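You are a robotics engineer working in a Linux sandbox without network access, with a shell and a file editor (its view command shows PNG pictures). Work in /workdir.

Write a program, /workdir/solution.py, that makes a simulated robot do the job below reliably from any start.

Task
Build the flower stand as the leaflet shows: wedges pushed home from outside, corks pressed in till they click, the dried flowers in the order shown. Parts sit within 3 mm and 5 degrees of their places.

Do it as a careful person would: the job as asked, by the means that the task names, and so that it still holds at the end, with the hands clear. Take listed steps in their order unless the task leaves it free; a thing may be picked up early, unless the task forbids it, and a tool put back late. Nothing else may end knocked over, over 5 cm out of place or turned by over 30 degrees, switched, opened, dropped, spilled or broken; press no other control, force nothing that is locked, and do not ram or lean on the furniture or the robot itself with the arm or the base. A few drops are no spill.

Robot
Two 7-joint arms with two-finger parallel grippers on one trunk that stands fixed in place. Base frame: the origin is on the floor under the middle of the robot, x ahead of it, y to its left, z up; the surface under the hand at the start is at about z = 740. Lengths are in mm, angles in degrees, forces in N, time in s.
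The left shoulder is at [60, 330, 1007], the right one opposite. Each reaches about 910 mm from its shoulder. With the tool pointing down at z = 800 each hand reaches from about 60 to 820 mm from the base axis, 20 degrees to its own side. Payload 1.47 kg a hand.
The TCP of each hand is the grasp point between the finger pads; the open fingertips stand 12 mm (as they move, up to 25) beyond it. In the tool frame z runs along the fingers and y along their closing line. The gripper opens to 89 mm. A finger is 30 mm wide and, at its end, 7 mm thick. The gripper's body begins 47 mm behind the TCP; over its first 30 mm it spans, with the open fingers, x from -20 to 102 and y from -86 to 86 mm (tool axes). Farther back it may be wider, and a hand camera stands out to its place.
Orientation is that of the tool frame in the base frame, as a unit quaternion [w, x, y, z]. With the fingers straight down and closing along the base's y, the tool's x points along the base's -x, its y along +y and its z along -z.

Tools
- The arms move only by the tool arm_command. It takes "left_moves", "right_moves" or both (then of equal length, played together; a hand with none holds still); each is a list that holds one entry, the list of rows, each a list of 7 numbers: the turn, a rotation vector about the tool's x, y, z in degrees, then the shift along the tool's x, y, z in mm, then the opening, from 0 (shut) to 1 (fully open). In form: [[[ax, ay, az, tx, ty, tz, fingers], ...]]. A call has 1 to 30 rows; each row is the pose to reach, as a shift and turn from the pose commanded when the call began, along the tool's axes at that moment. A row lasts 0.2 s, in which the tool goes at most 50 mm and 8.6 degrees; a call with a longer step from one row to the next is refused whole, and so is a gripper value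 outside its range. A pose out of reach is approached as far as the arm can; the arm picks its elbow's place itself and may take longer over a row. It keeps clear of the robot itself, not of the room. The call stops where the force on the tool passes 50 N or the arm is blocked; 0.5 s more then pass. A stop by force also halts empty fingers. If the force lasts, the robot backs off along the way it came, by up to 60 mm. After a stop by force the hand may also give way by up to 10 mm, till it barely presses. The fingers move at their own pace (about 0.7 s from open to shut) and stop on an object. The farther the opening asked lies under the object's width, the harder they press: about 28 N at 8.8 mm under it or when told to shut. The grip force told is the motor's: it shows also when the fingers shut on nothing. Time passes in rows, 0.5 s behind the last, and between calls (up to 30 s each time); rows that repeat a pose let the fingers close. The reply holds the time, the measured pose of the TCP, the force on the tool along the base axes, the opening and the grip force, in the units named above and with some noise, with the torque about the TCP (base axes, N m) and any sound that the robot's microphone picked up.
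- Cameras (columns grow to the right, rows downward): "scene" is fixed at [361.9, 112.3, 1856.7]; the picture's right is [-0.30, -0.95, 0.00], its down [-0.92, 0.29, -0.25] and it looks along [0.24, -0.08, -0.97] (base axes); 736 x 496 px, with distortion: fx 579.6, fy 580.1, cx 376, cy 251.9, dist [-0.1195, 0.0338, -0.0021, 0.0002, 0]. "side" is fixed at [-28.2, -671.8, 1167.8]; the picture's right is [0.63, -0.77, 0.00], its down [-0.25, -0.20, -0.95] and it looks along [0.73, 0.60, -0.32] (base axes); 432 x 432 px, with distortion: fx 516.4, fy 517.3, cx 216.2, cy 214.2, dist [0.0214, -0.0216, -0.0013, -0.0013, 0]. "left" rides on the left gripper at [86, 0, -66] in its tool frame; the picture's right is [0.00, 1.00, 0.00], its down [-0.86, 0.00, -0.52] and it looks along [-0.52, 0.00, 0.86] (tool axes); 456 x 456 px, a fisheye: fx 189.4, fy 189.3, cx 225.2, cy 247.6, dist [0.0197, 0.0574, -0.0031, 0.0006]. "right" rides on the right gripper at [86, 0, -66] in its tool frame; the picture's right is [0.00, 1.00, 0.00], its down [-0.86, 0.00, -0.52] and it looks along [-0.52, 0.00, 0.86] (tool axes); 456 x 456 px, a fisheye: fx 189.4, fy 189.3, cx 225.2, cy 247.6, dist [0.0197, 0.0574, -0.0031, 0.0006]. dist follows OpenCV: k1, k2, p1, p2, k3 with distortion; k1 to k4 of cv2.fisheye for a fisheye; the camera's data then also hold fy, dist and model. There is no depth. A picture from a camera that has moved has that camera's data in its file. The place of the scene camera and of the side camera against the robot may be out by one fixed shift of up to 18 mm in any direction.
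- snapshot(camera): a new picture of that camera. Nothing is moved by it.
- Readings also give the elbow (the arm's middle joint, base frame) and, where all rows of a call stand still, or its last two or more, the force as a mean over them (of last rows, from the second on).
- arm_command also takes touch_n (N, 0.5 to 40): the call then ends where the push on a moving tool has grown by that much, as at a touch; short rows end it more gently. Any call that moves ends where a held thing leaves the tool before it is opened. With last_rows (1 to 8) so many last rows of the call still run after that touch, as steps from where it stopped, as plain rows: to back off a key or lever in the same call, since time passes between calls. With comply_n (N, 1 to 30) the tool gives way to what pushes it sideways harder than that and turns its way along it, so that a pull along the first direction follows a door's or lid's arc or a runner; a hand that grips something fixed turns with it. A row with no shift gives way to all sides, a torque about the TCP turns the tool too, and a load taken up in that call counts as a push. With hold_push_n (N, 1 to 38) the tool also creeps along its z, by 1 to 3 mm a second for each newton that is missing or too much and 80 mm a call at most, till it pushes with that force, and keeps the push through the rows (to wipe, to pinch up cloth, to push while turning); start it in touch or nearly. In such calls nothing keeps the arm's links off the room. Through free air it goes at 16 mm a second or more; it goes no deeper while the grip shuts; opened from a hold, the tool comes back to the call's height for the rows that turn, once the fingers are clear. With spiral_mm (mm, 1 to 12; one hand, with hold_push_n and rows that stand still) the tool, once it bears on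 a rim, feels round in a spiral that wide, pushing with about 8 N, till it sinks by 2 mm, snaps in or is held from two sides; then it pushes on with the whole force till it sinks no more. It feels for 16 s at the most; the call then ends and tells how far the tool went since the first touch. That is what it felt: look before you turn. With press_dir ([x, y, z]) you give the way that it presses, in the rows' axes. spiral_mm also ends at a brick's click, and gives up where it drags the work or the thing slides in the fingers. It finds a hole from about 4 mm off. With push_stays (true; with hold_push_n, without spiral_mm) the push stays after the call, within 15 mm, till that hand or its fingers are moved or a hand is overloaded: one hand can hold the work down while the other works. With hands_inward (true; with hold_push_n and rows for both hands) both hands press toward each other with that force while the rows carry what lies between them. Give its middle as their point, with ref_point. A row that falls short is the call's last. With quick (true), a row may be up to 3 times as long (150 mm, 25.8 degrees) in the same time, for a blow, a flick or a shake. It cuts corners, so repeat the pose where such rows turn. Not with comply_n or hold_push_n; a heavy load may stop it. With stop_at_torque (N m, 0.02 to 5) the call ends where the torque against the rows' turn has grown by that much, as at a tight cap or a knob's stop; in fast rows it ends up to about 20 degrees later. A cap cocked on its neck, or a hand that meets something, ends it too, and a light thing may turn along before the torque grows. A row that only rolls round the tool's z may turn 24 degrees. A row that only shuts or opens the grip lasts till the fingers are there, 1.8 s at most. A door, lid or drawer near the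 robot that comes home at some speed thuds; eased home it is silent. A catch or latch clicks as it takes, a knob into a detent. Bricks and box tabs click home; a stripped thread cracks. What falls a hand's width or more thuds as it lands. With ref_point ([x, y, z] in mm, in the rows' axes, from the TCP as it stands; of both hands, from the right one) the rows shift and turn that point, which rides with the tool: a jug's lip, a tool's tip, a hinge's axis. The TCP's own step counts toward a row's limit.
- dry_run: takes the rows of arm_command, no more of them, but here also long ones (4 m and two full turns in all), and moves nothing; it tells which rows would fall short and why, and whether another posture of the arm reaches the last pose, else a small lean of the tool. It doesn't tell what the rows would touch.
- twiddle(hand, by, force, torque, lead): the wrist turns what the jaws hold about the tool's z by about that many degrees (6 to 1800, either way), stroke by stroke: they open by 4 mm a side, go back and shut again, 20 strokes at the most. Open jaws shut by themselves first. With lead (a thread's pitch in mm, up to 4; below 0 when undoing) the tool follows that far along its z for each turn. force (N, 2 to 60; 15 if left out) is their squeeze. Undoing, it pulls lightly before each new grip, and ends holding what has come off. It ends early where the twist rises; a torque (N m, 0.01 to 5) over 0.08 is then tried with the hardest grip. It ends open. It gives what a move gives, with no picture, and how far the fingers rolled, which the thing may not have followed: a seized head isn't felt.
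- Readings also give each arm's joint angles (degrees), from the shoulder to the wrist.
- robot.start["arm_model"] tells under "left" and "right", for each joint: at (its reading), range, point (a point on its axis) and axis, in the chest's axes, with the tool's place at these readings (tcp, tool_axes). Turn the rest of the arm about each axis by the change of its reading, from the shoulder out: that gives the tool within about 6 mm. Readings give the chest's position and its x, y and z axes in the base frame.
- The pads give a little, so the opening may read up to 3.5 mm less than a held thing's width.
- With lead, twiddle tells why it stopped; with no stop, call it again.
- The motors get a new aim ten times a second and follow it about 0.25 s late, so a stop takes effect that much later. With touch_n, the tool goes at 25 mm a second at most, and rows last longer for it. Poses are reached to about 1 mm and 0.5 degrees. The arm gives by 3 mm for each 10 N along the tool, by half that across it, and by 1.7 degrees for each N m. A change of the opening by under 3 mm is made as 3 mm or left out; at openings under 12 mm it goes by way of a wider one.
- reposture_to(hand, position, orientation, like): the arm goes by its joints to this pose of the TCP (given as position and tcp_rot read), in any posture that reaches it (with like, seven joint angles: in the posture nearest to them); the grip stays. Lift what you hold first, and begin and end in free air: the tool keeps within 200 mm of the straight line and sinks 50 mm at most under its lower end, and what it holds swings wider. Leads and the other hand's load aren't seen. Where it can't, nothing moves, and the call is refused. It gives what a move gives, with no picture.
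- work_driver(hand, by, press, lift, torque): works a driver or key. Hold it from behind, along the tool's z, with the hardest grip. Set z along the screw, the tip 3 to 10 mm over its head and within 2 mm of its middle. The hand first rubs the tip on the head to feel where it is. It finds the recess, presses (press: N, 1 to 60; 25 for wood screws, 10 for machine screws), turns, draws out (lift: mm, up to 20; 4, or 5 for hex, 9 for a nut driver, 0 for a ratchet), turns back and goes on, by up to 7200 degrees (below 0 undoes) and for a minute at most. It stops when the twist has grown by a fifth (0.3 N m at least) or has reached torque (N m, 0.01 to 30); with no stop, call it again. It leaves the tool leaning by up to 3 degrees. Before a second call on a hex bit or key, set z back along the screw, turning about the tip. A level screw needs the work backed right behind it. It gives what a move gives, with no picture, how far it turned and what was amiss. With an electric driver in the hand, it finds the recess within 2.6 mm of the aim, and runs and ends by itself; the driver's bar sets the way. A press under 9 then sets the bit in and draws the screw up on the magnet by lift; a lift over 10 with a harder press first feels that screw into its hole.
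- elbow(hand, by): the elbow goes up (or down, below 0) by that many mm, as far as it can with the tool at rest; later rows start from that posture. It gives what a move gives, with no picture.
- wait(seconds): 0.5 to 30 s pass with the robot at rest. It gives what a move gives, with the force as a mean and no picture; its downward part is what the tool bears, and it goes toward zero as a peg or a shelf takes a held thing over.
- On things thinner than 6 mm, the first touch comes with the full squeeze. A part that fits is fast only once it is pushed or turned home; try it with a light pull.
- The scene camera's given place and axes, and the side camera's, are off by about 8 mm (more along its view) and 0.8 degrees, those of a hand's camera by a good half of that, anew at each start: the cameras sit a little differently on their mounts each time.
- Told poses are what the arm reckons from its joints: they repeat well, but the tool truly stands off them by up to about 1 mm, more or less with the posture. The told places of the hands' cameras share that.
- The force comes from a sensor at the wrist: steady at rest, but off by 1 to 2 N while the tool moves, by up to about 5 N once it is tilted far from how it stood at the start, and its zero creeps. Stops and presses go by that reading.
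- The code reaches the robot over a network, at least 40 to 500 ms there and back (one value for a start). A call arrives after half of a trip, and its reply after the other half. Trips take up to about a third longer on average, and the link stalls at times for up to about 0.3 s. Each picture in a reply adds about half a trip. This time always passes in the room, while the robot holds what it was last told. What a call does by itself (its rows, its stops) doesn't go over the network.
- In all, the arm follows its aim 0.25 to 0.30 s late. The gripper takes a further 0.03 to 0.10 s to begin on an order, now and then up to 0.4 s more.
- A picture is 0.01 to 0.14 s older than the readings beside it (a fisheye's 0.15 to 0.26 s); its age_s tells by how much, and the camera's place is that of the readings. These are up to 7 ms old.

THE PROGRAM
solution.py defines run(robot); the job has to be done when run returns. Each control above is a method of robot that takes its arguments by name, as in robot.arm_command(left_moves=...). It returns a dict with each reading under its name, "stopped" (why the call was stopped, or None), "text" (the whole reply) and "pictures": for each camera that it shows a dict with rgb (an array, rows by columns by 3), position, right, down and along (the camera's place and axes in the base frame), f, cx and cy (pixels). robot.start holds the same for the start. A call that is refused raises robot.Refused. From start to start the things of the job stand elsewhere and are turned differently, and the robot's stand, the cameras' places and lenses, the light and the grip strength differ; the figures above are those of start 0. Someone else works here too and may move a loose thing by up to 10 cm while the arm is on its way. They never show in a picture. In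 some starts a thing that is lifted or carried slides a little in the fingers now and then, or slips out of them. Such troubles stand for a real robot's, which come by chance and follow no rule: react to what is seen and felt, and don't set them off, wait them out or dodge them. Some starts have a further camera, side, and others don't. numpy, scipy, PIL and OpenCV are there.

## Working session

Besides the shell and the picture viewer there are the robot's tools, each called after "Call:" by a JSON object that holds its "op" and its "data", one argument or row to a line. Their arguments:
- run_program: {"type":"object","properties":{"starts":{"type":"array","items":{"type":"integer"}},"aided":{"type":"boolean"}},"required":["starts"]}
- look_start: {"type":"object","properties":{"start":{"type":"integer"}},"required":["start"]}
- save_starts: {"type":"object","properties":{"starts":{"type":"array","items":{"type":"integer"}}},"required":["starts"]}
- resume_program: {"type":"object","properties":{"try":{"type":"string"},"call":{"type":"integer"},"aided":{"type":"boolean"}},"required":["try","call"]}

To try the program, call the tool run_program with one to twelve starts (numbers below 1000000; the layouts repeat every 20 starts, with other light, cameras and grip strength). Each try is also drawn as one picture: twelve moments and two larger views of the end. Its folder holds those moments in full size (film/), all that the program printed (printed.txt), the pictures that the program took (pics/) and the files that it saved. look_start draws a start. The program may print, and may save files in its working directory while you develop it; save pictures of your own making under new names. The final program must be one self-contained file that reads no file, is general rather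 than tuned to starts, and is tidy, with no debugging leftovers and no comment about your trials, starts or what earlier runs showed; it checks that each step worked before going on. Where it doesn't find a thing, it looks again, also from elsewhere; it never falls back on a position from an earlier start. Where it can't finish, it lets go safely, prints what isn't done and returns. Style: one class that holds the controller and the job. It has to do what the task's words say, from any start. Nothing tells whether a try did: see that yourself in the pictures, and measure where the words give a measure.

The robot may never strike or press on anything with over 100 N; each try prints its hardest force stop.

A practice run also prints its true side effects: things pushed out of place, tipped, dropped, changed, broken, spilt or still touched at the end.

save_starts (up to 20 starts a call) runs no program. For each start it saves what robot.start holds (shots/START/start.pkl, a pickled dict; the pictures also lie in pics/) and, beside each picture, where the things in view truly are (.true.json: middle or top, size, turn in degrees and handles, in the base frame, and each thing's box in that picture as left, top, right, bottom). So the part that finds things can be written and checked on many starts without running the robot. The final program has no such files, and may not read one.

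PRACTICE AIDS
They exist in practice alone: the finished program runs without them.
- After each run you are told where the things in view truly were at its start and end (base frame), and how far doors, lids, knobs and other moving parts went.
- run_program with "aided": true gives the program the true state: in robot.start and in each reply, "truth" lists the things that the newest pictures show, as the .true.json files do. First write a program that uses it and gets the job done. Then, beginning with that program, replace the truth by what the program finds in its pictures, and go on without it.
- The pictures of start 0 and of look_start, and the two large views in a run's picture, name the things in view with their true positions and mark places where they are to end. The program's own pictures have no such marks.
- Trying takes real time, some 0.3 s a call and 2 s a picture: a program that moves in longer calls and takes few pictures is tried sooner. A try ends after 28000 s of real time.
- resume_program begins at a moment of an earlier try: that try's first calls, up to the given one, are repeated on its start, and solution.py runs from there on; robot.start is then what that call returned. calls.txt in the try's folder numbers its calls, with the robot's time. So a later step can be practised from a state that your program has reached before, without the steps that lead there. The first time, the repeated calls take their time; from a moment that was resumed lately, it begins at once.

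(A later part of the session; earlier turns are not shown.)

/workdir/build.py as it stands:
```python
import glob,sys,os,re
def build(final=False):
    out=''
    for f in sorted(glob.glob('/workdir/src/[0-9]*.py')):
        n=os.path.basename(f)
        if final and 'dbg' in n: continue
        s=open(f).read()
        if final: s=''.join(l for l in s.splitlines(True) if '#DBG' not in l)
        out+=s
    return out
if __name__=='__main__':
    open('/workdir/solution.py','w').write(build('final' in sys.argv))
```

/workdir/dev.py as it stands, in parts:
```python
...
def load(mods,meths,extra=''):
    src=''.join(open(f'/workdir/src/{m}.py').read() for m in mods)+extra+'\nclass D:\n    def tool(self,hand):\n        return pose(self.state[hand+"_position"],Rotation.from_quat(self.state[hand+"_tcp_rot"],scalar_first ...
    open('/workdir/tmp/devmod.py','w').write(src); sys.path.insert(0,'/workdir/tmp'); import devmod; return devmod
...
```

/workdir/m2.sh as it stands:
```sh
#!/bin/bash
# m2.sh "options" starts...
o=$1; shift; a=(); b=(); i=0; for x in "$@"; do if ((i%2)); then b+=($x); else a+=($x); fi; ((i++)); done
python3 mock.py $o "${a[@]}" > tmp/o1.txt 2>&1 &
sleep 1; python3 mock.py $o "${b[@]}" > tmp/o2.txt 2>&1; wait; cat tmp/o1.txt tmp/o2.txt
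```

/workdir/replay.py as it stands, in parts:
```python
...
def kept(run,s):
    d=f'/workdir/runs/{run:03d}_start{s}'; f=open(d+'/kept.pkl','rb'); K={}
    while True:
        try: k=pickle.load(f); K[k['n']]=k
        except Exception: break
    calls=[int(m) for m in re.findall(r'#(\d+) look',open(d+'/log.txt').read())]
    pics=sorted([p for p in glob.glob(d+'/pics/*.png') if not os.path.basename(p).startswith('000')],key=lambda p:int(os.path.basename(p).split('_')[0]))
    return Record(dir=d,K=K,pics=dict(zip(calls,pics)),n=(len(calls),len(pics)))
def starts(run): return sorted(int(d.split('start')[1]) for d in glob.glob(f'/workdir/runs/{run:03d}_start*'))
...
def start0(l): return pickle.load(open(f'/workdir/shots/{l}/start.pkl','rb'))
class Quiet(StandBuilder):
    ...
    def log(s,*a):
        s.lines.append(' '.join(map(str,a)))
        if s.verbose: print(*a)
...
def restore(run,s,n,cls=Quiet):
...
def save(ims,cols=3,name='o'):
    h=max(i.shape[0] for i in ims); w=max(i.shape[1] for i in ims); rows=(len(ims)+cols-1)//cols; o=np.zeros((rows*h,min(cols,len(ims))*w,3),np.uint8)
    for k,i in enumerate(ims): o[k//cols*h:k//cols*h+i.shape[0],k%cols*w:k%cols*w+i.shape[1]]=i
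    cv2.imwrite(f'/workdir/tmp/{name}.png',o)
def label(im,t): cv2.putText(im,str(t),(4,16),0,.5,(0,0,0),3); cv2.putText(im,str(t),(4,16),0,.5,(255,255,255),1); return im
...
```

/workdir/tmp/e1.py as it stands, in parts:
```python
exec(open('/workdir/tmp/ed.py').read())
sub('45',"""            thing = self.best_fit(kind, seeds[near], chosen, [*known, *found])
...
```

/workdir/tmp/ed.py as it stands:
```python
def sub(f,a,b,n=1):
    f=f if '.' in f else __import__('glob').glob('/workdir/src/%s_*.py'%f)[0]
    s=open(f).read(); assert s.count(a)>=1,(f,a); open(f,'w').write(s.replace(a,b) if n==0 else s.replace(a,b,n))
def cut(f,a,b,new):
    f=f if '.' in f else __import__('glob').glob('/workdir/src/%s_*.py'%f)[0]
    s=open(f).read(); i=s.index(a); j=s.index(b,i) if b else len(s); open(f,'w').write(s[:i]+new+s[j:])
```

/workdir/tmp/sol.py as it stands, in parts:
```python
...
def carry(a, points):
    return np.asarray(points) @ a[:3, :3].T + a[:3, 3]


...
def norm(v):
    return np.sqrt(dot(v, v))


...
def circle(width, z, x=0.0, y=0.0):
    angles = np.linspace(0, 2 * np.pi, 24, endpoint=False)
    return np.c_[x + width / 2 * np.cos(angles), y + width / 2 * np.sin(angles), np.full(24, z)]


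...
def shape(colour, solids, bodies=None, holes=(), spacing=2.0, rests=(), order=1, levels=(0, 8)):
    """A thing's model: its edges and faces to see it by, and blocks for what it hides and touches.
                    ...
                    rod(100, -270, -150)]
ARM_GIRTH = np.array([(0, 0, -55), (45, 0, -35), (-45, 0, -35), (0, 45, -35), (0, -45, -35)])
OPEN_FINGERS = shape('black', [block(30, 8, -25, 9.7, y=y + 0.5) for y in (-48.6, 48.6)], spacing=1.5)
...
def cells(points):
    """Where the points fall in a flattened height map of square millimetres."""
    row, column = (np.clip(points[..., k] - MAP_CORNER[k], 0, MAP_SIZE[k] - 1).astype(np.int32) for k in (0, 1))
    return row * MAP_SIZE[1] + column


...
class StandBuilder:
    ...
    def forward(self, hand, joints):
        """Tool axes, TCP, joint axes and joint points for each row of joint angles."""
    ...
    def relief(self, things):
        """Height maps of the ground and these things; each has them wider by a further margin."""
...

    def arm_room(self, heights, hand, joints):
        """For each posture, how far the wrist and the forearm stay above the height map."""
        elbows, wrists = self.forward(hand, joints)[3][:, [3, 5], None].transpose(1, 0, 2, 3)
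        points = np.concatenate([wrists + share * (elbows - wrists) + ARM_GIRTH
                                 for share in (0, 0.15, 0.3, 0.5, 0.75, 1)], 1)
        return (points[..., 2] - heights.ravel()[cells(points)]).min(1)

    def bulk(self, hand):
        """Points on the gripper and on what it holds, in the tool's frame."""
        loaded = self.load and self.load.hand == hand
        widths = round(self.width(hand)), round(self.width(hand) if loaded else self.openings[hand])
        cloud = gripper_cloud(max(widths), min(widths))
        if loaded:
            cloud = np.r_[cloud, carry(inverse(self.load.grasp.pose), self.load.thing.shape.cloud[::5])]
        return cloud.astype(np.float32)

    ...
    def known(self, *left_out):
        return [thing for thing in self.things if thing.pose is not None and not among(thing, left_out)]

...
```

```bash
cd /workdir; ls runs | tail -15; ls runs/014_start137 runs/014_start137/film | head -60; ./lg.py 14 137 1010 1060 j | cut -c1-260
```

```text
013_start116
013_start117
013_start118
014_start122
014_start124
014_start126
014_start127
014_start128
014_start129
014_start130
014_start135
014_start136
014_start137
014_start138
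014_start139
runs/014_start137:
calls.txt
film
film.png
kept.pkl
log.txt
pics
printed.txt
solution.py

runs/014_start137/film:
00_0s.png
01_39s.png
02_98s.png
03_141s.png
04_212s.png
05_304s.png
06_423s.png
07_585s.png
08_810s.png
09_951s.png
10_1113s.png
11_1273s.png
1011 #406 r r3 [527.9 147.7 971.] l90 J [77 58 -16 65 -72 93 120] w 2.7
1015 #407 r r18 t3 [528.1 147.3 884.] l90 J [76 69 -15 59 -70 93 126] w 2.7
 lowered lavender left 1.0 [0. 0. 0.]
1018 #408 r r7 [478.8 180.8 883.2] l90 J [79 73 -14 50 -68 100 122] w 18.9
#409Lr  k78 sight 0.55 0.53 0.41 0.28 moved 0.4 plin 0.67/29 pale 0.55/61 dark 0.36/30 post 0.33/18 post 0.35/20 lave 0.50/47 tube 0.18/8 tube 0.19/14 tube 0.11/12 tube 0.08/7 cork 0.40/26 cork 0.62/32 cork 0.67/46 cork 0.64/43 wedg 0.07/
 sight plinth (557.4 67.8 751.0) y-64 t0L ERR[-0.6 0.8 0.0 y-0 t0] | wedge (620.3 -20.6 840.2) y-64 t0L ERR[-0.7 1.4 0.2 y-0 t0]
 check lave 0.51/0.75
 PLAN billy button left seat 0 cost 7.6 grasp 2 [752. -133. 879.]
1024 #410 r r18 [585.4 -212.8 1043.1] l55 J [46 26 -16 84 -43 95 76] w 18.9
1028 #411 r r18 [260.7 -460. 1079.4] l0 J [18 -57 -27 135 -23 98 34] w 18.9
1030 #412 l r1 [260.3 460.5 1079.4] l0 J [-25 -48 -5 137 -4 90 7] w 15.9
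1032 #413 l repost [595.8 194.1 1037.7] l37 J [-12 4 15 108 39 60 -62] w 15.9
1035 #414 l repost [725. -62.8 892.6] l76 J [-5 57 40 80 81 30 -130] w 15.9
1036 #415 l r1 [726.4 -64. 877.4] l77 J [-6 60 42 79 83 30 -135] w 15.9 stopped in row 1 (left hand): the arm was blocked (forearm on something outside); the commanded pose is now th
 SETBACK the hand did not get there
 PLAN billy button left seat 0 cost 6.8 grasp 3 [752. -133. 879.]
1042 #416 l r23 [725.7 -62.9 898.3] l76 J [-4 55 38 80 84 31 -32] w 15.9
1048 #417 l r23 [725.2 -61.7 867.1] l76 J [-2 58 35 79 86 33 47] w 15.9
#418Ll  k79 confirm billy button edges 0.57 fill 0.74 moved 0.3
 confirm billy button (751.4 -135.1 819.1) y110 t2 ERR[0.4 -0.1 0.1 y0 t1]
1052 #419 l r14 t3 [745.4 -116.7 852.4] l75 J [8 67 32 64 82 30 54] w 15.9
1053 #420 l r1 [745.1 -117.1 852.6] l75 J [8 67 32 64 82 30 54] w 2.4
1055 #421 l r5 [744.8 -117.1 897.1] l75 J [8 61 32 66 80 30 58] w 2.4
1058 #422 l r7 [744.7 -117. 1047.1] l75 J [10 48 28 66 72 32 79] w 2.4
1060 #423 l repost [566.2 -170.9 929.4] l35 J [27 40 15 75 27 52 34] w 2.4
```

View /workdir/runs/014_start137/film/09_951s.png

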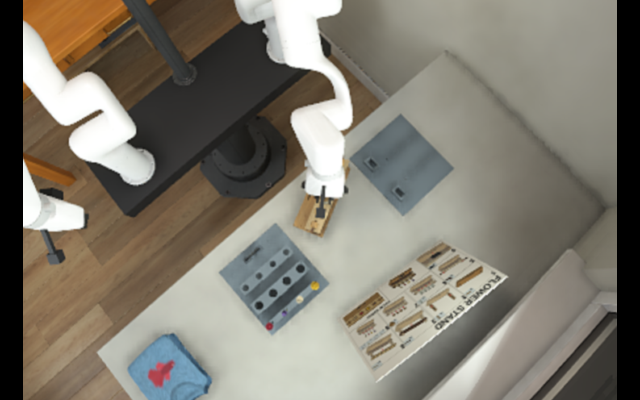

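View /workdir/runs/014_start137/film.png

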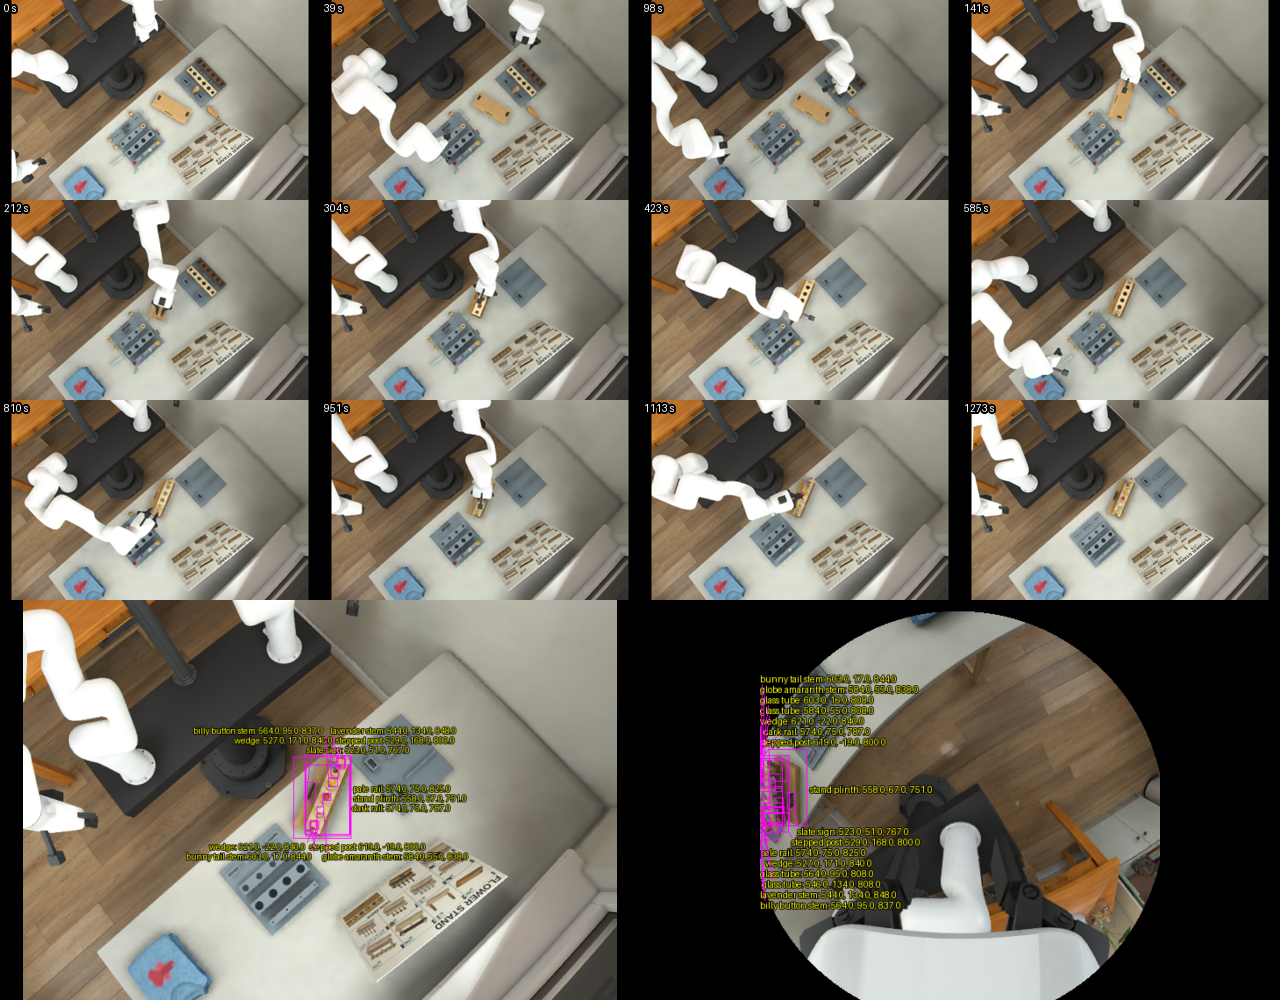

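Call:
{"op": "save_starts", "data": {
  "starts": [137]
}}

```text
shots/137: start.pkl, pics/000_scene.true.json, pics/000_right.true.json, pics/000_left.true.json, pics/000_side.true.json
```

```bash
cd /workdir; for t in 98 304 423 585 810 951; do ./lg.py 14 137 $((t-5)) $((t+4)) j q | grep -E "^ *[0-9]+ #" | cut -c1-130; echo; done; python3 -c "
from PIL import Image
print(Image.open('runs/014_start137/film/09_951s.png').size)"; cat replay.py | head -60
```

```text
(640, 400)
"""rebuilds the builder's state at a kept moment of a real run"""
import sys,os,pickle,glob,re,types,json,copy,functools
os.environ['OMP_NUM_THREADS']=os.environ['OPENBLAS_NUM_THREADS']='1'
sys.path.insert(0,'/workdir')
import numpy as np,cv2,build
cv2.setNumThreads(1)
np.set_printoptions(suppress=True,linewidth=200,precision=2)
S=types.ModuleType('S'); src=build.build(); open('/workdir/tmp/sol.py','w').write(src); exec(compile(src,'/workdir/tmp/sol.py','exec'),S.__dict__)
globals().update({k:v for k,v in vars(S).items() if not k.startswith('_')})
from cam import tile,grid
from dev import overlay
NAMES={'plinth': 'stand plinth', 'post': 'stepped post', 'tube': 'glass tube', 'sign': 'slate sign', **{f: f + ' stem' for f in FLOWERS}}
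@functools.lru_cache(None)
def kept(run,s):
    d=f'/workdir/runs/{run:03d}_start{s}'; f=open(d+'/kept.pkl','rb'); K={}
    while True:
        try: k=pickle.load(f); K[k['n']]=k
        except Exception: break
    calls=[int(m) for m in re.findall(r'#(\d+) look',open(d+'/log.txt').read())]
    pics=sorted([p for p in glob.glob(d+'/pics/*.png') if not os.path.basename(p).startswith('000')],key=lambda p:int(os.path.basename(p).split('_')[0]))
    return Record(dir=d,K=K,pics=dict(zip(calls,pics)),n=(len(calls),len(pics)))
def starts(run): return sorted(int(d.split('start')[1]) for d in glob.glob(f'/workdir/runs/{run:03d}_start*'))
@functools.lru_cache(None)
def start0(l): return pickle.load(open(f'/workdir/shots/{l}/start.pkl','rb'))
class Quiet(StandBuilder):
    verbose=False
    def log(s,*a):
        s.lines.append(' '.join(map(str,a)))
        if s.verbose: print(*a)
    def keep(s,tag,views,**k): s.truth=[t for v in views for t in v.truth]
def restore(run,s,n,cls=Quiet):
    R=kept(run,s); k=R.K[n]; b=cls(Record(start=start0(s%20))); b.lines=[]
    b.mounts,b.whites=dict(k['mounts']),dict(k['whites']); b.breadth=list(k.get('breadth') or [y for t in k['things'] if t['pose'] is not None for y in carry(t['pose'],SHAPES[t['kind']].corners)[:,1]]); views=[]; b.edge=k.get('edge') or (452. if s%20 in (2,10,17) else 400.)
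    for v in k['views']:
        p=R.pics[v['call']] if v['call'] else f"{R.dir}/pics/000_{v['hand']}.png"; h=v['hand']
        b.state={h+'_position':v['tool'][:3,3],h+'_tcp_rot':np.roll(Rotation.from_matrix(v['tool'][:3,:3]).as_quat(),1),h+'_grip_width':v['width']}
        w=b.take_view(h,dict(v['lens'],rgb=cv2.imread(p)[...,::-1].copy())); w.truth=v['truth']; w.call=v['call']; views.append(w)
    b.state=k['state']; b.openings=dict(k['openings'])
    for t,o in zip(b.things,k['things']): vars(t).update(copy.deepcopy(o))
    if k['load']:
        l=k['load']; b.load=Record(**{'handicap':0,**l,'thing':b.things[l['thing']],'grasp':Record(**l['grasp'])})
    b.truth=[t for v in views for t in v.truth]
    return b,views,k
def centre(t): c=t.shape.corners; return carry(t.pose,(c.min(0)+c.max(0))/2)
def true_of(b,t):
    T=[x for x in b.truth if x['name']==NAMES.get(t.kind,t.kind)]
    return min(T,key=lambda x:norm(centre(t)-x['centre'])) if T else None
def show(b,v,things=None,at=None,r=110,size=456,plain=False):
    things=b.known() if things is None else things
    E=[] if plain else [b.visible_edges(v,t,b.known(t)) for t in things]; E=[e for e in E if len(e.chosen)]
    for e in E: b.measure_edges(e,1.5,e.thing.kind=='tube')
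    return overlay(b,v,E,size/456,None if at is None else (b.project(v,np.asarray(at,float)),r),size)
def save(ims,cols=3,name='o'):
    h=max(i.shape[0] for i in ims); w=max(i.shape[1] for i in ims); rows=(len(ims)+cols-1)//cols; o=np.zeros((rows*h,min(cols,len(ims))*w,3),np.uint8)
    for k,i in enumerate(ims): o[k//cols*h:k//cols*h+i.shape[0],k%cols*w:k%cols*w+i.shape[1]]=i
    cv2.imwrite(f'/workdir/tmp/{name}.png',o)
def label(im,t): cv2.putText(im,str(t),(4,16),0,.5,(0,0,0),3); cv2.putText(im,str(t),(4,16),0,.5,(255,255,255),1); return im
def logstate(run,s,t):
    """joints and widths of both hands as last logged before time t"""
    out={}
```

```bash
cd /workdir; cat > tmp/t33.py <<'EOF'
from replay import *
st=pickle.load(open('shots/137/start.pkl','rb')); b=Quiet(Record(start=st)); b.lines=[]
p=st['pictures']['scene']; print(p['rgb'].shape)
R=np.array([p['right'],p['down'],p['along']]); K=np.array([[p['f'],0,p['cx']],[0,p.get('fy',p['f']),p['cy']],[0,0,1]])
rows=[]
for l in open('runs/014_start137/log.txt'):
    m=re.match(r'\s*([\d.]+) #\d+ (left|right|l|r)\b.*J \[([^\]]*)\]',l)
    if m: rows.append((float(m[1]),m[2],np.array(m[3].split(),float)))
print(len(rows),rows[:2])
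ims=[]
for f in sorted(glob.glob('runs/014_start137/film/*.png')):
    t=int(f.split('_')[-1][:-5]); near=[r for r in rows if abs(r[0]-t)<4]
    print(t,[(r[0],r[1],r[2].astype(int).tolist()) for r in near])
EOF
./py tmp/t33.py | cut -c1-330; grep -m3 "J \[" runs/014_start137/log.txt
```

```text
(496, 736, 3)
0 []
0 []
39 []
98 []
141 []
212 []
304 []
423 []
585 []
810 []
951 []
1113 []
1273 []
   1.1    #1 l rows1 [ 351.6  172.3 1104.6] lean 0 J [  69  -33  -28  120  -15   90 -135] F [-0.1, 0.1, -0.1] T [-0.02, -0.01, 0.01] w 88.8  
   3.2    #2 l repost [517.  140.  973.1] lean 6 J [ 35   4 -10 111  -6  64 -93] F [0.0, -0.2, -0.1] T [0.02, 0.01, 0.01] w 88.8  
   7.1    #4 l rows12 [644.2 175.  973.5] lean 6 J [ 28  32 -16  73   4  80 -54] F [0.0, -0.1, -0.2] T [0.01, 0.0, 0.02] w 88.8  
```

```bash
cd /workdir; sed -i 's/r.\\s\*(\[\\d.\]+) #\\d+ (left/XX/' tmp/t33.py; cat > tmp/t33.py <<'EOF'
from replay import *
st=pickle.load(open('shots/137/start.pkl','rb')); b=Quiet(Record(start=st)); b.lines=[]
p=st['pictures']['scene']
R=np.array([p['right'],p['down'],p['along']]); K=np.array([[p['f'],0,p['cx']],[0,p.get('fy',p['f']),p['cy']],[0,0,1]])
rows=[]
for l in open('runs/014_start137/log.txt'):
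    m=re.match(r'\s*([\d.]+) +#\d+ (l|r) .*J \[([^\]]*)\]',l)
    if m: rows.append((float(m[1]),{'l':'left','r':'right'}[m[2]],np.array(m[3].split(),float)))
ims=[]; sc=400/496; Z4=3
def pr(P): 
    q=cv2.projectPoints((np.array(P,float)-p['position'])@R.T,np.zeros(3),np.zeros(3),K,np.array(p['dist'],float))[0][:,0]
    return (q*sc+((640-736*sc)/2,0))
for f in sorted(glob.glob('runs/014_start137/film/*.png')):
    t=int(f.split('_')[-1][:-5]); near=[r for r in rows if abs(r[0]-t)<1.6]
    print(t,[(r[0],r[1],r[2].astype(int).tolist()) for r in near])
    if not near or t<90 or t>1200: continue
    _,h,q=min(near,key=lambda r:abs(r[0]-t-0.5))
    fr,tcp,ax,pts=b.forward(h,q[None]); w=pts[0,5]; e=pts[0,3]
    im=cv2.resize(cv2.imread(f),None,fx=Z4,fy=Z4,interpolation=cv2.INTER_CUBIC)
    P=lambda x: tuple((pr([x])[0]*Z4).astype(int).tolist())
    cv2.line(im,P(pts[0,4]-200*ax[0,4]*np.sign(ax[0,4]@(w-e))),P(w),(0,200,0),1); cv2.line(im,P(w),P(tcp[0]),(0,200,0),1)
    for back in (0,100,200):
      for s in (-50,0,50,100,150): cv2.circle(im,P(w+s*ax[0,5]-back*ax[0,4]*np.sign(ax[0,4]@(w-e))),3,(0,0,255) if s>0 else (255,0,0),-1)
    c=P(w); im=cv2.copyMakeBorder(im,300,300,300,300,0)[c[1]+80:c[1]+520,c[0]+80:c[0]+520]; ims.append(label(im.copy(),t))
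print(pts[0].round(),ax[0].round(2))
save(ims[:9],3)
EOF
./py tmp/t33.py | cut -c1-330
```

```text
0 [(1.1, 'left', [69, -33, -28, 120, -15, 90, -135])]
39 [(38.8, 'right', [6, 24, -1, 83, 1, 79, 4])]
98 [(97.7, 'left', [6, 34, 1, 88, -1, 58, -103]), (99.0, 'left', [6, 34, 1, 89, -1, 58, -103])]
141 [(140.8, 'left', [19, 10, 0, 114, 0, 56, -44])]
212 [(212.1, 'left', [26, 28, 2, 107, 79, 22, 78])]
304 [(303.6, 'left', [23, 17, 1, 113, 15, 40, -52]), (305.1, 'left', [22, 18, 1, 113, 16, 39, -53])]
423 [(423.3, 'right', [33, 38, -7, 79, 5, 63, 0])]
585 [(585.3, 'right', [-28, 20, 18, 101, -7, 60, -27])]
810 [(810.5, 'right', [-4, 37, 16, 92, 56, 68, -121])]
951 [(951.1, 'left', [19, 18, 8, 110, 5, 39, -26])]
1113 [(1113.2, 'right', [-16, 21, 44, 118, 106, 38, 39])]
1273 [(1272.6, 'left', [14, -56, -25, 135, -21, 98, 32])]
[[  60. -330. 1007.]
 [  60. -330. 1007.]
 [ 161. -359. 1280.]
 [ 205. -333. 1267.]
 [ 457. -161. 1093.]
 [ 457. -161. 1093.]
 [ 528. -103. 1011.]] [[ 0.    0.    1.  ]
 [ 0.28  0.96  0.  ]
 [ 0.34 -0.1   0.93]
 [-0.43  0.87  0.25]
 [ 0.58  0.47 -0.67]
 [ 0.79 -0.11  0.61]
 [ 0.32  0.91 -0.26]]
```

View /workdir/tmp/o.png

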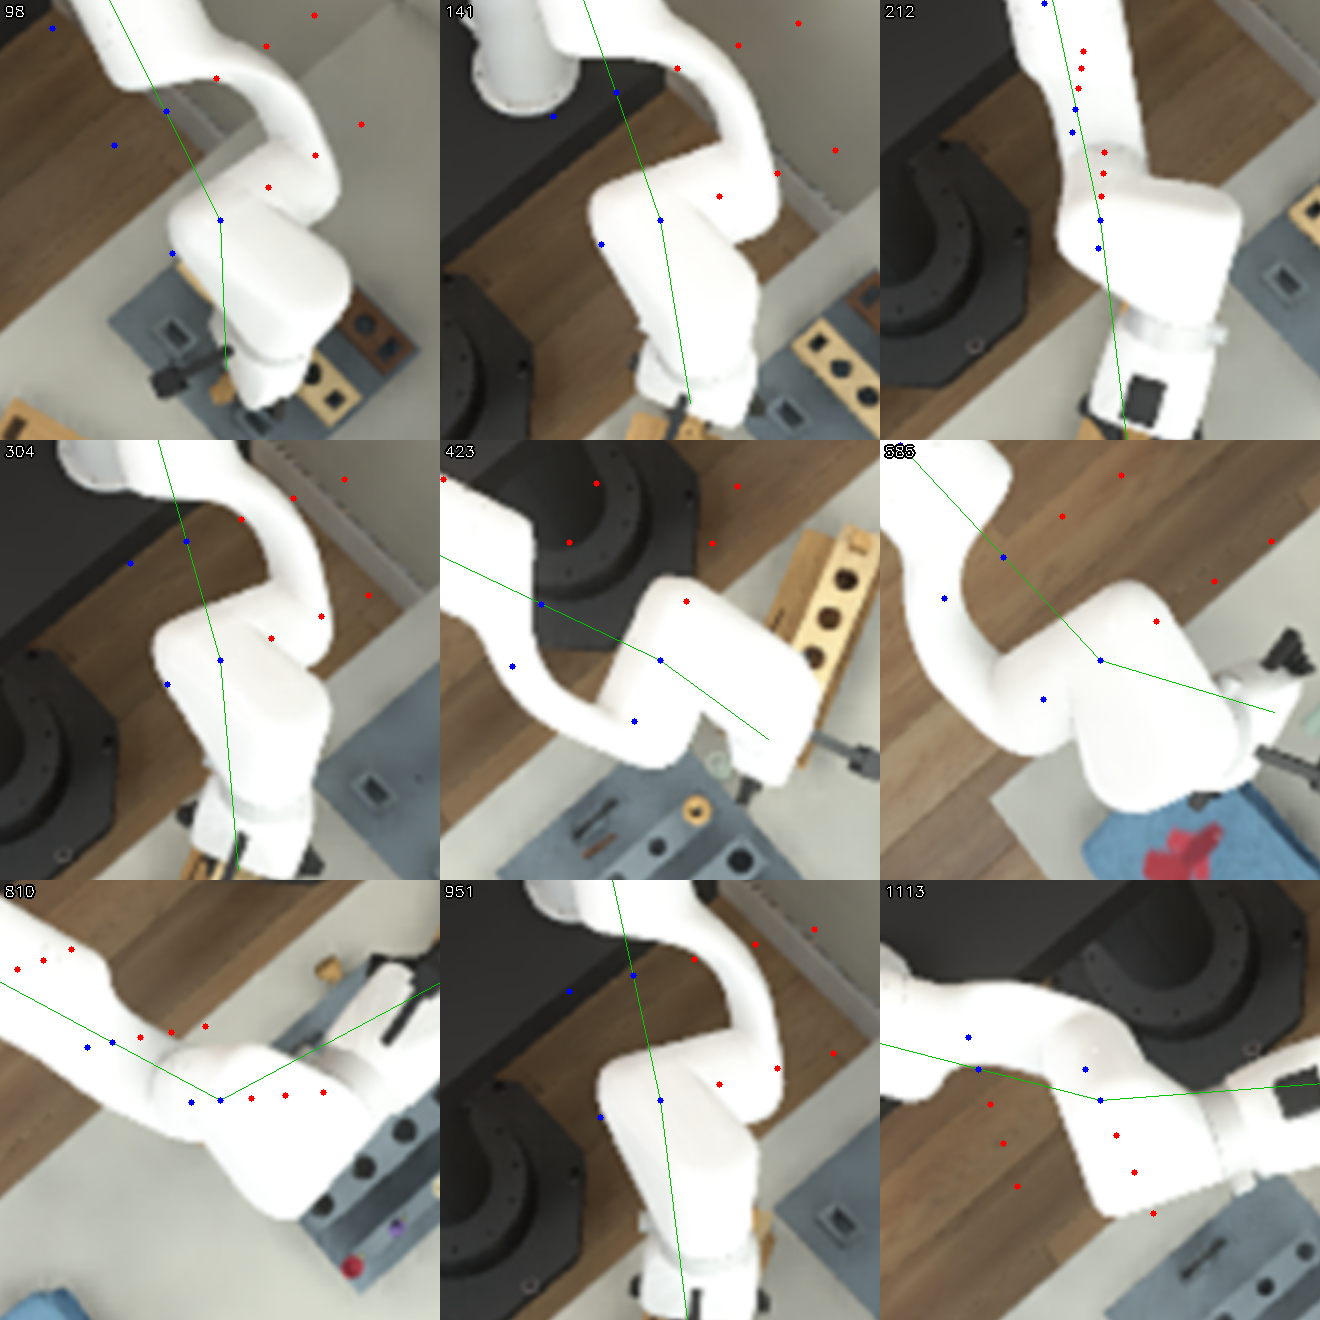

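```bash
cd /workdir; cat > tmp/e2.py <<'EOF'
exec(open('/workdir/tmp/ed.py').read())
cut('32','    def arm_room','    def bulk','''    def arm_room(self, heights, hand, joints):
        """For each posture, how far the wrist and the forearm, which bows out to one side, stay above the heights."""
        _, _, axes, points = self.forward(hand, joints)
        elbows, wrists, outward = points[:, [3]], points[:, [5]], axes[:, [5]] * (1 if hand == 'left' else -1)
        points = np.concatenate([wrists + share * (elbows - wrists) + bow * outward + ARM_GIRTH
                                 for share, bow in FOREARM], 1)
        return (points[..., 2] - heights.ravel()[cells(points)]).min(1)

''')
sub('15',"ARM_GIRTH =","FOREARM = (0, 0), (0, 48), (0.15, 0), (0.15, 42), (0.3, 0), (0.3, 25), (0.5, 0), (0.75, 0), (1, 0)\nARM_GIRTH =")
EOF
python3 tmp/e2.py; python3 build.py; cat > tmp/t34.py <<'EOF'
from replay import *
# room of the postures really used in runs 12-14, with the things as known at the nearest kept moment
for run in (14,):
  for s in starts(run):
    R=kept(run,s); ks=sorted(R.K); b=Quiet(Record(start=start0(s%20))); b.lines=[]
    calls={n:max(v['call'] for v in R.K[n]['views']) for n in ks}
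    low=[]; cache={}
    for l in open(R.dir+'/log.txt'):
        m=re.match(r'\s*([\d.]+) +#(\d+) (l|r) .*J \[([^\]]*)\]',l)
        if not m: continue
        c=int(m[2]); n=[n for n in ks if calls[n]<=c]
        if len(n)<2: continue
        n=n[-1]; k=R.K[n]
        h={'l':'left','r':'right'}[m[3]]; q=np.array(m[4].split(),float)[None]
        _,_,ax,pts=b.forward(h,q)
        if pts[0,5,2]>1060: continue
        if n not in cache:
            b.edge=k.get('edge'); b.breadth=list(k['breadth'])
            for t,o in zip(b.things,k['things']): vars(t).update(copy.deepcopy(o))
            cache={n:b.relief(b.known())}
        r0,r=(b.arm_room(cache[n][i],h,q)[0] for i in (0,-1))
        if r<8: low.append((int(float(m[1])),h[0],round(r0),round(r)))
    print(s,len(low),low[:14])
EOF
./py tmp/t34.py | cut -c1-400
```

```text
122 0 []
124 0 []
126 0 []
127 0 []
128 4 [(1024, 'l', 58, -23), (1025, 'l', 39, -42), (1031, 'l', 39, -6), (1032, 'l', 39, -6)]
129 0 []
130 3 [(855, 'l', -41, -54), (856, 'l', -41, -54), (858, 'l', 5, -8)]
135 0 []
136 0 []
137 5 [(1035, 'l', 30, -25), (1036, 'l', 51, 3), (1047, 'l', 45, -4), (1052, 'l', 31, -16), (1053, 'l', 31, -16)]
138 0 []
139 2 [(824, 'l', -25, -25), (825, 'l', -29, -29)]
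```

```bash
cd /workdir; ./lg.py 14 130 845 862 j | cut -c1-200; echo; ./lg.py 14 139 815 830 j | cut -c1-200; echo;  ./lg.py 14 128 1015 1035 j | cut -c1-200
```

```text
845 #393 r repost [260.5 -459.1 1080.] l0 J [-33 -47 0 136 0 91 2] w 18.8
847 #394 l r1 [260. 459.7 1079.8] l0 J [-32 -47 0 136 0 91 2] w 16.5
849 #395 l repost [594.2 214.1 1050.1] l36 J [-15 4 15 107 38 63 -60] w 16.5
851 #396 l repost [730.7 -60.8 917.5] l76 J [-4 55 37 77 75 36 -122] w 16.5
852 #397 l r3 [729.6 -59.7 866.9] l76 J [-4 61 37 76 77 35 -128] w 16.5
#398Ll  k80 confirm billy button edges 0.65 fill 0.68 moved 0.2
 confirm billy button (750.5 -134.5 819.2) y107 t2 ERR[-0.5 0.5 0.2 y0 t-0]
856 #399 l r13 t3 [745.1 -116.1 851.3] l76 J [6 70 35 61 73 34 -123] w 16.5
857 #400 l r1 [745.4 -115.8 852.3] l76 J [6 70 35 61 73 34 -123] w 2.8
858 #401 l r5 [745.6 -116.1 897.3] l76 J [6 64 35 63 72 34 -119] w 2.5
861 #402 l r9 [745.1 -115.9 1097.1] l76 J [8 48 30 60 62 38 -93] w 2.5

816 #366 l r7 [503.9 262.2 905.] l75 J [-25 13 4 136 79 78 -148] F [1.4, -1.7, -1.0] w 18.8
#367Ll  k74 sight 0.51 0.49 0.38 0.27 moved 0.4 plin 0.75/65 pale 0.55/80 dark 0.41/29 post 0.37/20 post 0.25/19 lave 0.51/50 tube 0.10/10 tube 0.10/13 tube 0.20/12 tube 0.12/12 cork 0.42/43 cork 0.41
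 sight plinth (495.5 129.4 751.2) y-103 t0L ERR[0.5 1.4 0.2 y0 t0] | wedge (489.8 21.2 840.6) y-103 t0 ERR[0.8 2.2 0.6 y0 t0]
 check lave 0.51/0.66
 PLAN billy button left seat 0 cost 9.3 grasp 2 [703. -83. 879.]
821 #368 l r20 [703.1 -6.9 865.1] l76 J [0 59 18 71 72 65 -123] F [1.5, -1.3, -1.7] w 16.0
#369Ll  k75 confirm billy button edges 0.70 fill 0.74 moved 1.0
 confirm billy button (701.9 -84.4 819.0) y90 t2 ERR[0.9 0.6 0.0 y0 t1]
824 #370 l r12 t3 [701.8 -63.9 852.2] l77 J [5 64 20 65 73 60 -123] F [1.5, -1.4, -1.6] w 16.0
826 #371 l r1 [701.7 -63.9 852.2] l77 J [5 64 20 66 73 60 -123] F [1.5, -1.7, -1.6] w 2.8
827 #372 l r5 [701.5 -64.7 896.8] l77 J [4 59 20 68 72 61 -120] F [1.7, -1.3, -1.7] w 2.4
830 #373 l r9 [701.8 -64.4 1097.1] l77 J [6 44 18 62 69 66 -100] F [1.6, -1.3, -1.4] w 2.4

1015 #407 l r18 t3 [524.8 142.2 889.5] l75 J [-11 42 10 92 51 98 -140] F [2.9, -0.1, -1.3] w 2.8
 lowered lavender left 1.2 [0. 0. 0.]
1018 #408 l r7 [555.4 192.5 905.] l75 J [-14 48 9 80 48 106 -137] F [2.7, -0.4, -1.6] w 18.8
#409Ll  k76 sight 0.59 0.56 0.41 0.31 moved 0.7 plin 0.59/55 pale 0.69/78 dark 0.36/32 post 0.32/8 post 0.38/23 lave 0.49/48 tube 0.25/14 tube 0.18/5 tube 0.25/9 tube 0.30/13 cork 0.59/44 cork 0.61/44
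 sight plinth (515.8 59.7 751.0) y-75 t0L ERR[0.8 0.7 0.0 y-0 t0] | wedge (560.5 -39.3 840.2) y-75 t0L ERR[0.5 1.7 0.2 y-0 t0]
 check lave 0.49/0.83
 PLAN billy button left seat 0 cost 7.0 grasp 2 [702. -134. 879.]
1021 #410 l r1 [555.2 192.3 904.9] l75 J [-14 48 9 80 48 106 -137] F [2.9, -0.5, -1.2] w 16.0
1023 #411 l repost [657.2 34.2 913.2] l79 J [-11 48 24 86 70 70 -137] F [2.9, -1.0, -1.1] w 16.0
1025 #412 l repost [677.2 -62. 892.4] l76 J [-5 48 36 92 93 35 -138] F [2.8, -1.5, -0.2] w 16.0
1026 #413 l r1 [678.3 -61.9 869.] l76 J [-5 51 36 91 94 34 -141] F [2.7, -1.5, -0.8] w 16.0
#414Ll  k77 confirm billy button edges 0.65 fill 0.69 moved 0.4
 confirm billy button (700.7 -135.6 819.4) y109 t2 ERR[-0.3 -0.6 0.4 y0 t-0]
1030 #415 l r14 t3 [694.1 -116.5 849.4] l75 J [4 59 35 78 92 30 -138] F [2.6, -1.8, 0.4] w 16.0
1031 #416 l r1 t4 [696.1 -116.5 854.2] l76 J [4 59 34 78 91 31 -138] F [2.8, -1.2, -0.2] w 16.0
1032 #417 l r1 [695.9 -116.5 854.1] l76 J [4 59 34 78 91 31 -138] F [2.8, -1.5, -0.2] w 2.8
1034 #418 l r5 [695.8 -117.1 899.] l76 J [4 54 35 80 90 30 -133] F [2.6, -1.7, -0.2] w 2.4
```

```bash
cd /workdir; cat > tmp/e3.py <<'EOF'
exec(open('/workdir/tmp/ed.py').read())
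sub('15',"ARM_GIRTH = np.array([(0, 0, -55), (45, 0, -35), (-45, 0, -35), (0, 45, -35), (0, -45, -35)])",
"ARM_GIRTH = np.array([(x, y, -np.sqrt(55 ** 2 - x * x - y * y)) for x in (-42, -21, 0, 21, 42)\n                      for y in (-42, -21, 0, 21, 42) if abs(x) + abs(y) <= 42])")
EOF
python3 tmp/e3.py; python3 build.py; cat > tmp/t35.py <<'EOF'
from replay import *
for s,n,q in ((130,80,[6,70,35,61,73,34,-123]),(139,75,[5,64,20,65,73,60,-123]),(137,78,[-6,60,42,79,83,30,-135]),(128,77,[-5,51,36,91,94,34,-141])):
    b,views,k=restore(14,s,n); q=np.array([q],float); f,tcp,ax,pts=b.forward('left',q)
    w=pts[0,5]; print(s,'wrist',w.round(),'out',ax[0,5].round(2),[round(b.arm_room(m,'left',q)[0]) for m in b.relief(b.known())])
    for t in b.known():
        c=carry(t.pose,t.shape.cloud)-w; loc=c@np.array([ax[0,4],ax[0,5],np.cross(ax[0,4],ax[0,5])]).T; d=norm(loc-(0,48,0))
        if d.min()<90: print('   ',t.kind,d.min().round(),loc[d.argmin()].round())
EOF
./py tmp/t35.py
```

```text
130 wrist [621.  89. 945.] out [-0.6   0.04 -0.8 ] [-41, -42, -54, -54, -68]
    pale rail 77.0 [-39. 109. -25.]
    post 88.0 [ 33. 117. -44.]
    lavender 34.0 [30. 65. -1.]
    tube 53.0 [-26.  92. -12.]
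    tube 65.0 [-52.  85.  12.]
    tube 61.0 [  0. 106. -21.]
    cork 56.0 [-46.  76.  14.]
    cork 90.0 [-80.  65.  38.]
    cork 42.0 [-20.  83. -10.]
    cork 51.0 [  4.  96. -17.]
139 wrist [640. 166. 951.] out [-0.55  0.19 -0.81] [-25, -25, -25, -25, -25]
    lavender 81.0 [64. 96. 17.]
    cork 87.0 [ 29. 128.  15.]
137 wrist [599. 135. 984.] out [-0.72 -0.11 -0.68] [-34, -34, -46, -46, -46]
    lavender 16.0 [ 9. 61. -2.]
    cork 86.0 [-42. 110. -42.]
    cork 88.0 [-58. 109. -27.]
128 wrist [564. 140. 987.] out [-0.8  -0.12 -0.58] [39, 39, 39, -12, -24]
    lavender 32.0 [-17.  73. -10.]
```

```bash
cd /workdir; ./lg.py 14 130 830 885 j | cut -c1-250; grep -n "#399 \|#400 \|#401 " runs/014_start130/log.txt | cut -c1-250
```

```text
833 #387 r r18 t3 [542.9 128.9 882.7] l90 J [75 64 -16 68 -72 88 130] w 2.8
 lowered lavender left 0.2 [0. 0. 0.]
836 #388 r r7 [491.6 161.2 882.8] l90 J [79 66 -15 64 -70 94 128] w 18.8
#389Lr  k79 sight 0.52 0.54 0.42 0.29 moved 1.4 plin 0.67/31 pale 0.60/57 dark 0.36/28 post 0.33/17 post 0.29/21 lave 0.49/48 tube 0.22/9 tube 0.13/15 tube 0.12/13 tube 0.10/5 cork 0.62/42 cork 0.43/28 cork 0.67/45 cork 0.65/33 wedg 0.14/
 sight plinth (573.4 51.8 751.1) y-62 t0L ERR[0.4 -0.2 0.1 y0 t0] | wedge (639.4 -33.9 840.4) y-62 t0 ERR[0.4 2.1 0.4 y0 t0]
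 check lave 0.45/0.77
 PLAN billy button left seat 0 cost 7.6 grasp 2 [752. -134. 879.]
838 #390 r r5 [491.6 161.3 982.7] l90 J [81 55 -16 68 -71 94 121] w 18.8
841 #391 r repost [576.8 -207.3 1042.4] l57 J [44 22 -10 90 -48 94 83] w 18.8
843 #392 r repost [429.7 -427.9 1077.9] l27 J [6 -11 -5 112 -25 92 44] w 18.8
845 #393 r repost [260.5 -459.1 1080.] l0 J [-33 -47 0 136 0 91 2] w 18.8
847 #394 l r1 [260. 459.7 1079.8] l0 J [-32 -47 0 136 0 91 2] w 16.5
849 #395 l repost [594.2 214.1 1050.1] l36 J [-15 4 15 107 38 63 -60] w 16.5
851 #396 l repost [730.7 -60.8 917.5] l76 J [-4 55 37 77 75 36 -122] w 16.5
852 #397 l r3 [729.6 -59.7 866.9] l76 J [-4 61 37 76 77 35 -128] w 16.5
#398Ll  k80 confirm billy button edges 0.65 fill 0.68 moved 0.2
 confirm billy button (750.5 -134.5 819.2) y107 t2 ERR[-0.5 0.5 0.2 y0 t-0]
856 #399 l r13 t3 [745.1 -116.1 851.3] l76 J [6 70 35 61 73 34 -123] w 16.5
857 #400 l r1 [745.4 -115.8 852.3] l76 J [6 70 35 61 73 34 -123] w 2.8
858 #401 l r5 [745.6 -116.1 897.3] l76 J [6 64 35 63 72 34 -119] w 2.5
861 #402 l r9 [745.1 -115.9 1097.1] l76 J [8 48 30 60 62 38 -93] w 2.5
863 #403 l repost [613.3 -157.7 964.8] l35 J [25 48 15 58 23 63 -28] w 2.5
866 #404 l repost [582. -38.2 917.9] l18 J [41 48 1 55 -16 88 37] w 2.5
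868 #405 l repost [573.6 62.7 1107.9] l75 J [59 48 -18 52 -56 115 106] w 2.5
870 #406 l r6 [572.9 61.9 981.1] l75 J [59 52 -16 63 -51 107 121] w 2.5
#407Ll  k81 sight skipped 49
 beside [26.4 inf 35.6 inf 13.8 inf] [19, 148, 0, 41, 317, 258]
872 #408 l r4 [490.2 -5. 1005.4] l75 J [67 53 -14 57 -48 119 121] w 2.5
#409Ll  k82 sight 0.15 0.48 0.29 0.36 moved 12.4 pale 0.47/28 post 0.38/5 lave 0.42/24 tube 0.19/4 tube 0.16/11 tube 0.28/10 cork 0.61/33 cork 0.61/29 cork 0.55/34 cork 0.21/6 wedg 0.19/3 bill 0.14/31
 sight plinth (566.4 41.4 751.0) y-59 t0L ERR[-0.6 -2.6 0.0 y0 t0] | billy button (495.5 12.5 971.7) y-107 t0 ERR[-0.5 -0.5 -1.3 y0 t-1]
875 #410 l r4 [573.2 63.6 980.9] l75 J [58 51 -14 64 -52 108 121] w 2.5
 SETBACK the stand or the load has moved
 PLAN billy button left seat 0 cost 8.8 grasp 10 [579. 81. 1007.]
878 #411 l r10 [557.5 55.9 982.6] l75 J [63 28 -12 101 -69 84 128] w 2.5
#412Ll  k83 sight skipped 40
 beside [inf 11.6 inf 35.5 14. 14.1] [16, 108, 0, 1, 374, 301]
879 #413 l r3 [601.3 14.8 982.7] l75 J [60 38 -12 85 -67 84 122] w 2.5
#414Ll  k84 sight 0.28 0.25 0.01 0.18 0.10 moved 0.6 pale 0.64/22 post 0.12/18 lave 0.13/47 tube 0.13/6 cork 0.27/18 wedg 0.38/13 bill 0.12/31
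 sight plinth (565.9 41.2 751.0) y-60 t0L ERR[-1.1 -2.8 -0.0 y-1 t0] | billy button (614.1 28.2 949.2) y-134 t0 ERR[0.1 0.2 -0.8 y0 t-1]
882 #415 l r3 [556.9 55.3 982.5] l75 J [63 28 -12 101 -69 84 128] w 2.5
883 #416 l r3 [557.6 56.4 975.4] l75 J [62 28 -12 103 -69 83 129] w 2.5
803: 855.9    #399 l rows13 touch_n=3 [ 745.1 -116.1  851.3] lean 76 J [   6   70   35   61   73   34 -123] F [-0.5, 0.2, 0.7] T [0.06, 0.07, 0.23] w 16.5  
804: 856.9    #400 l rows1 [ 745.4 -115.8  852.3] lean 76 J [   6   70   35   61   73   34 -123] F [-0.5, 0.3, 0.8] T [0.07, 0.07, 0.23] w 2.8  
805: 858.5    #401 l rows5 [ 745.6 -116.1  897.3] lean 76 J [   6   64   35   63   72   34 -119] F [-0.4, 0.1, 0.8] T [0.09, 0.09, 0.21] w 2.5  
```

```bash
cd /workdir; time ./m2.sh fast 8 10 17 19 0 1 2 3 4 5 2>&1 | cut -c1-400
```

```text
The flower stand is built.
== 8: sim 972s cpu 54 real 68 calls 422 missing [] out [-0.4, -0.0] parks 2
    
    
The flower stand is built.
== 17: sim 995s cpu 52 real 65 calls 440 missing [] out [0.1, 0.3] parks 1
    
    
The flower stand is built.
== 0: sim 1054s cpu 68 real 86 calls 436 missing [] out [-0.0, -0.2] parks 2
    
    
The flower stand is built.
== 2: sim 777s cpu 47 real 62 calls 348 missing [] out [0.2, 0.0] parks 0
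    
    
The flower stand is built.
== 4: sim 847s cpu 45 real 60 calls 376 missing [] out [-0.2, 0.1] parks 1
    
    
The flower stand is built.
== 10: sim 873s cpu 43 real 57 calls 386 missing [] out [-0.3, -0.3] parks 1
    
    
The flower stand is built.
== 19: sim 882s cpu 50 real 67 calls 389 missing [] out [0.1, -0.3] parks 1
    
    
The flower stand is built.
== 1: sim 1075s cpu 58 real 73 calls 460 missing [] out [-0.1, 0.2] parks 2
    211 fell short right [ 580. -184.  889.] [ -9.   4.  23. 133.   5.  19. 163.]
    
The flower stand is built.
== 3: sim 1056s cpu 54 real 71 calls 429 missing [] out [0.3, -0.2] parks 2
    
    
The flower stand is built.
== 5: sim 1191s cpu 78 real 96 calls 497 missing [] out [0.1, 0.0] parks 5
    335 HIT gripper/table [684. 196. 767.] | 335 OPEN HIT gripper/table
    
real	6m5.922s
user	11m33.474s
sys	0m5.595s
```

```bash
cd /workdir; time ./m2.sh fast 6 7 9 11 12 13 14 15 16 18 2>&1 | cut -c1-400 | grep -v "^ *$"
```

```text
The flower stand is built.
== 6: sim 1088s cpu 83 real 100 calls 453 missing [] out [0.0, 0.1] parks 4
    870 HIT gripper/table [658.  61. 765.]
The flower stand is built.
== 9: sim 1414s cpu 112 real 132 calls 551 missing [] out [0.0, 0.0] parks 7
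    360 HIT gripper/table [721. 141. 767.] | 418 OPEN HIT gripper/table | 419 HIT gripper/table [ 771. -309.  767.] | 421 HIT gripper/lavender [ 770. -321.  867.] | 486 OPEN HIT gripper/table | 487 HIT gripper/table [711.  48. 767.]
The flower stand is built.
== 12: sim 1412s cpu 136 real 161 calls 551 missing [] out [0.1, -0.0] parks 7
    858 OPEN HIT gripper/billy button
The flower stand is built.
== 14: sim 897s cpu 47 real 63 calls 398 missing [] out [0.3, -0.2] parks 0
The flower stand is built.
== 16: sim 1030s cpu 63 real 81 calls 433 missing [] out [0.2, 0.2] parks 2
The flower stand is built.
== 7: sim 1197s cpu 77 real 97 calls 491 missing [] out [0.3, -0.3] parks 3
The flower stand is built.
== 11: sim 991s cpu 60 real 74 calls 428 missing [] out [-0.1, 0.3] parks 2
The flower stand is built.
== 13: sim 1084s cpu 80 real 98 calls 448 missing [] out [-0.3, 0.2] parks 3
The flower stand is built.
== 15: sim 1154s cpu 92 real 114 calls 487 missing [] out [-0.2, -0.0] parks 5
The flower stand is built.
== 18: sim 981s cpu 60 real 79 calls 416 missing [] out [-0.2, -0.3] parks 1
real	8m57.318s
user	16m11.317s
sys	0m15.733s
```

```bash
cd /workdir; ./lg.py m 9 405 430 j | cut -c1-220; echo; ./lg.py m 12 840 875 j | cut -c1-220; grep -n "HIT" mock.py | head
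```

```text
406 #168 r r19 [705.8 -337.7 1003.7] l55 J [-17 46 -2 58 54 95 -51] T None w 2.9
410 #169 r r19 [734.2 -316.1 965.] l25 J [0 54 -20 40 40 95 43] T None w 2.9
415 #170 r r19 [771.1 -309.2 792.] l11 J [11 66 -29 48 39 72 81] T None w 2.9
417 #171 r r7 t3 [771.1 -309.2 766.8] l11 J [11 68 -28 49 40 70 80] T None w 2.9 force changed: gripper/table
 MOCK OPEN HIT gripper/table
 MOCK HIT gripper/table [771. -309. 767.]
420 #172 r r7 [769.8 -320.5 825.4] l11 J [10 64 -29 47 39 76 81] T None w 16.0
 MOCK HIT gripper/lavender [770. -321. 867.]
422 #173 r r7 [745.8 -320.8 975.7] l11 J [8 54 -31 39 36 92 86] T None w 89.0
425 #174 r repost [747.8 -405.7 973.9] l25 J [-18 57 9 33 18 91 87] T None w 89.0
426 #175 r r1 [755.4 -406.8 949.] l25 J [-17 60 9 32 18 90 87] T None w 89.0
#176Lr 

843 #325 r r13 t3 [458.2 -44. 769.3] l0 J [17 24 18 124 -13 34 -34] T None w 33.0
844 #326 r r1 [458.3 -44. 769.2] l0 J [17 24 18 124 -13 34 -34] T None w 25.0
846 #327 r r5 [458.4 -43.9 813.9] l0 J [16 18 20 123 -9 41 -36] T None w 25.0
852 #328 r r21 [774.7 -238.6 794.2] l0 J [2 71 15 35 -15 75 -101] T None w 25.0
854 #329 r r6 t3 [774.7 -238.6 769.5] l0 J [2 72 15 36 -15 72 -101] T None w 25.0 force changed: load/table
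856 #330 r r7 [774.6 -238.7 829.5] l0 J [3 71 15 29 -14 81 -102] T None w 33.0
 MOCK OPEN HIT gripper/billy button
860 #331 r r13 [751.5 -199.5 906.3] l25 J [14 48 8 61 -32 69 -90] T None w 89.0
#332Lr 866 #333 r r24 [757.7 -235.3 912.8] l0 J [8 61 -2 32 2 87 27] T None w 89.0
#334Lr 872 #335 r r24 [722.1 -287.7 951.3] l25 J [11 26 -14 92 31 47 121] T None w 89.0
#336Lr  PLAN tube right seat 0 cost 4.1 grasp 13 [776. -242. 752.]
234:                if c and c not in seen and c!='seat': seen.add(c); s.note('HIT',c,T[:3,3].round())
237:            if c and c[:4] not in seen: seen.add(c[:4]); s.note('HIT',c)
242:                if c: s.note('OPEN HIT',c)
250:            if c and c[:4] not in seen: seen.add(c[:4]); s.note('HIT (reposture)',c)
```

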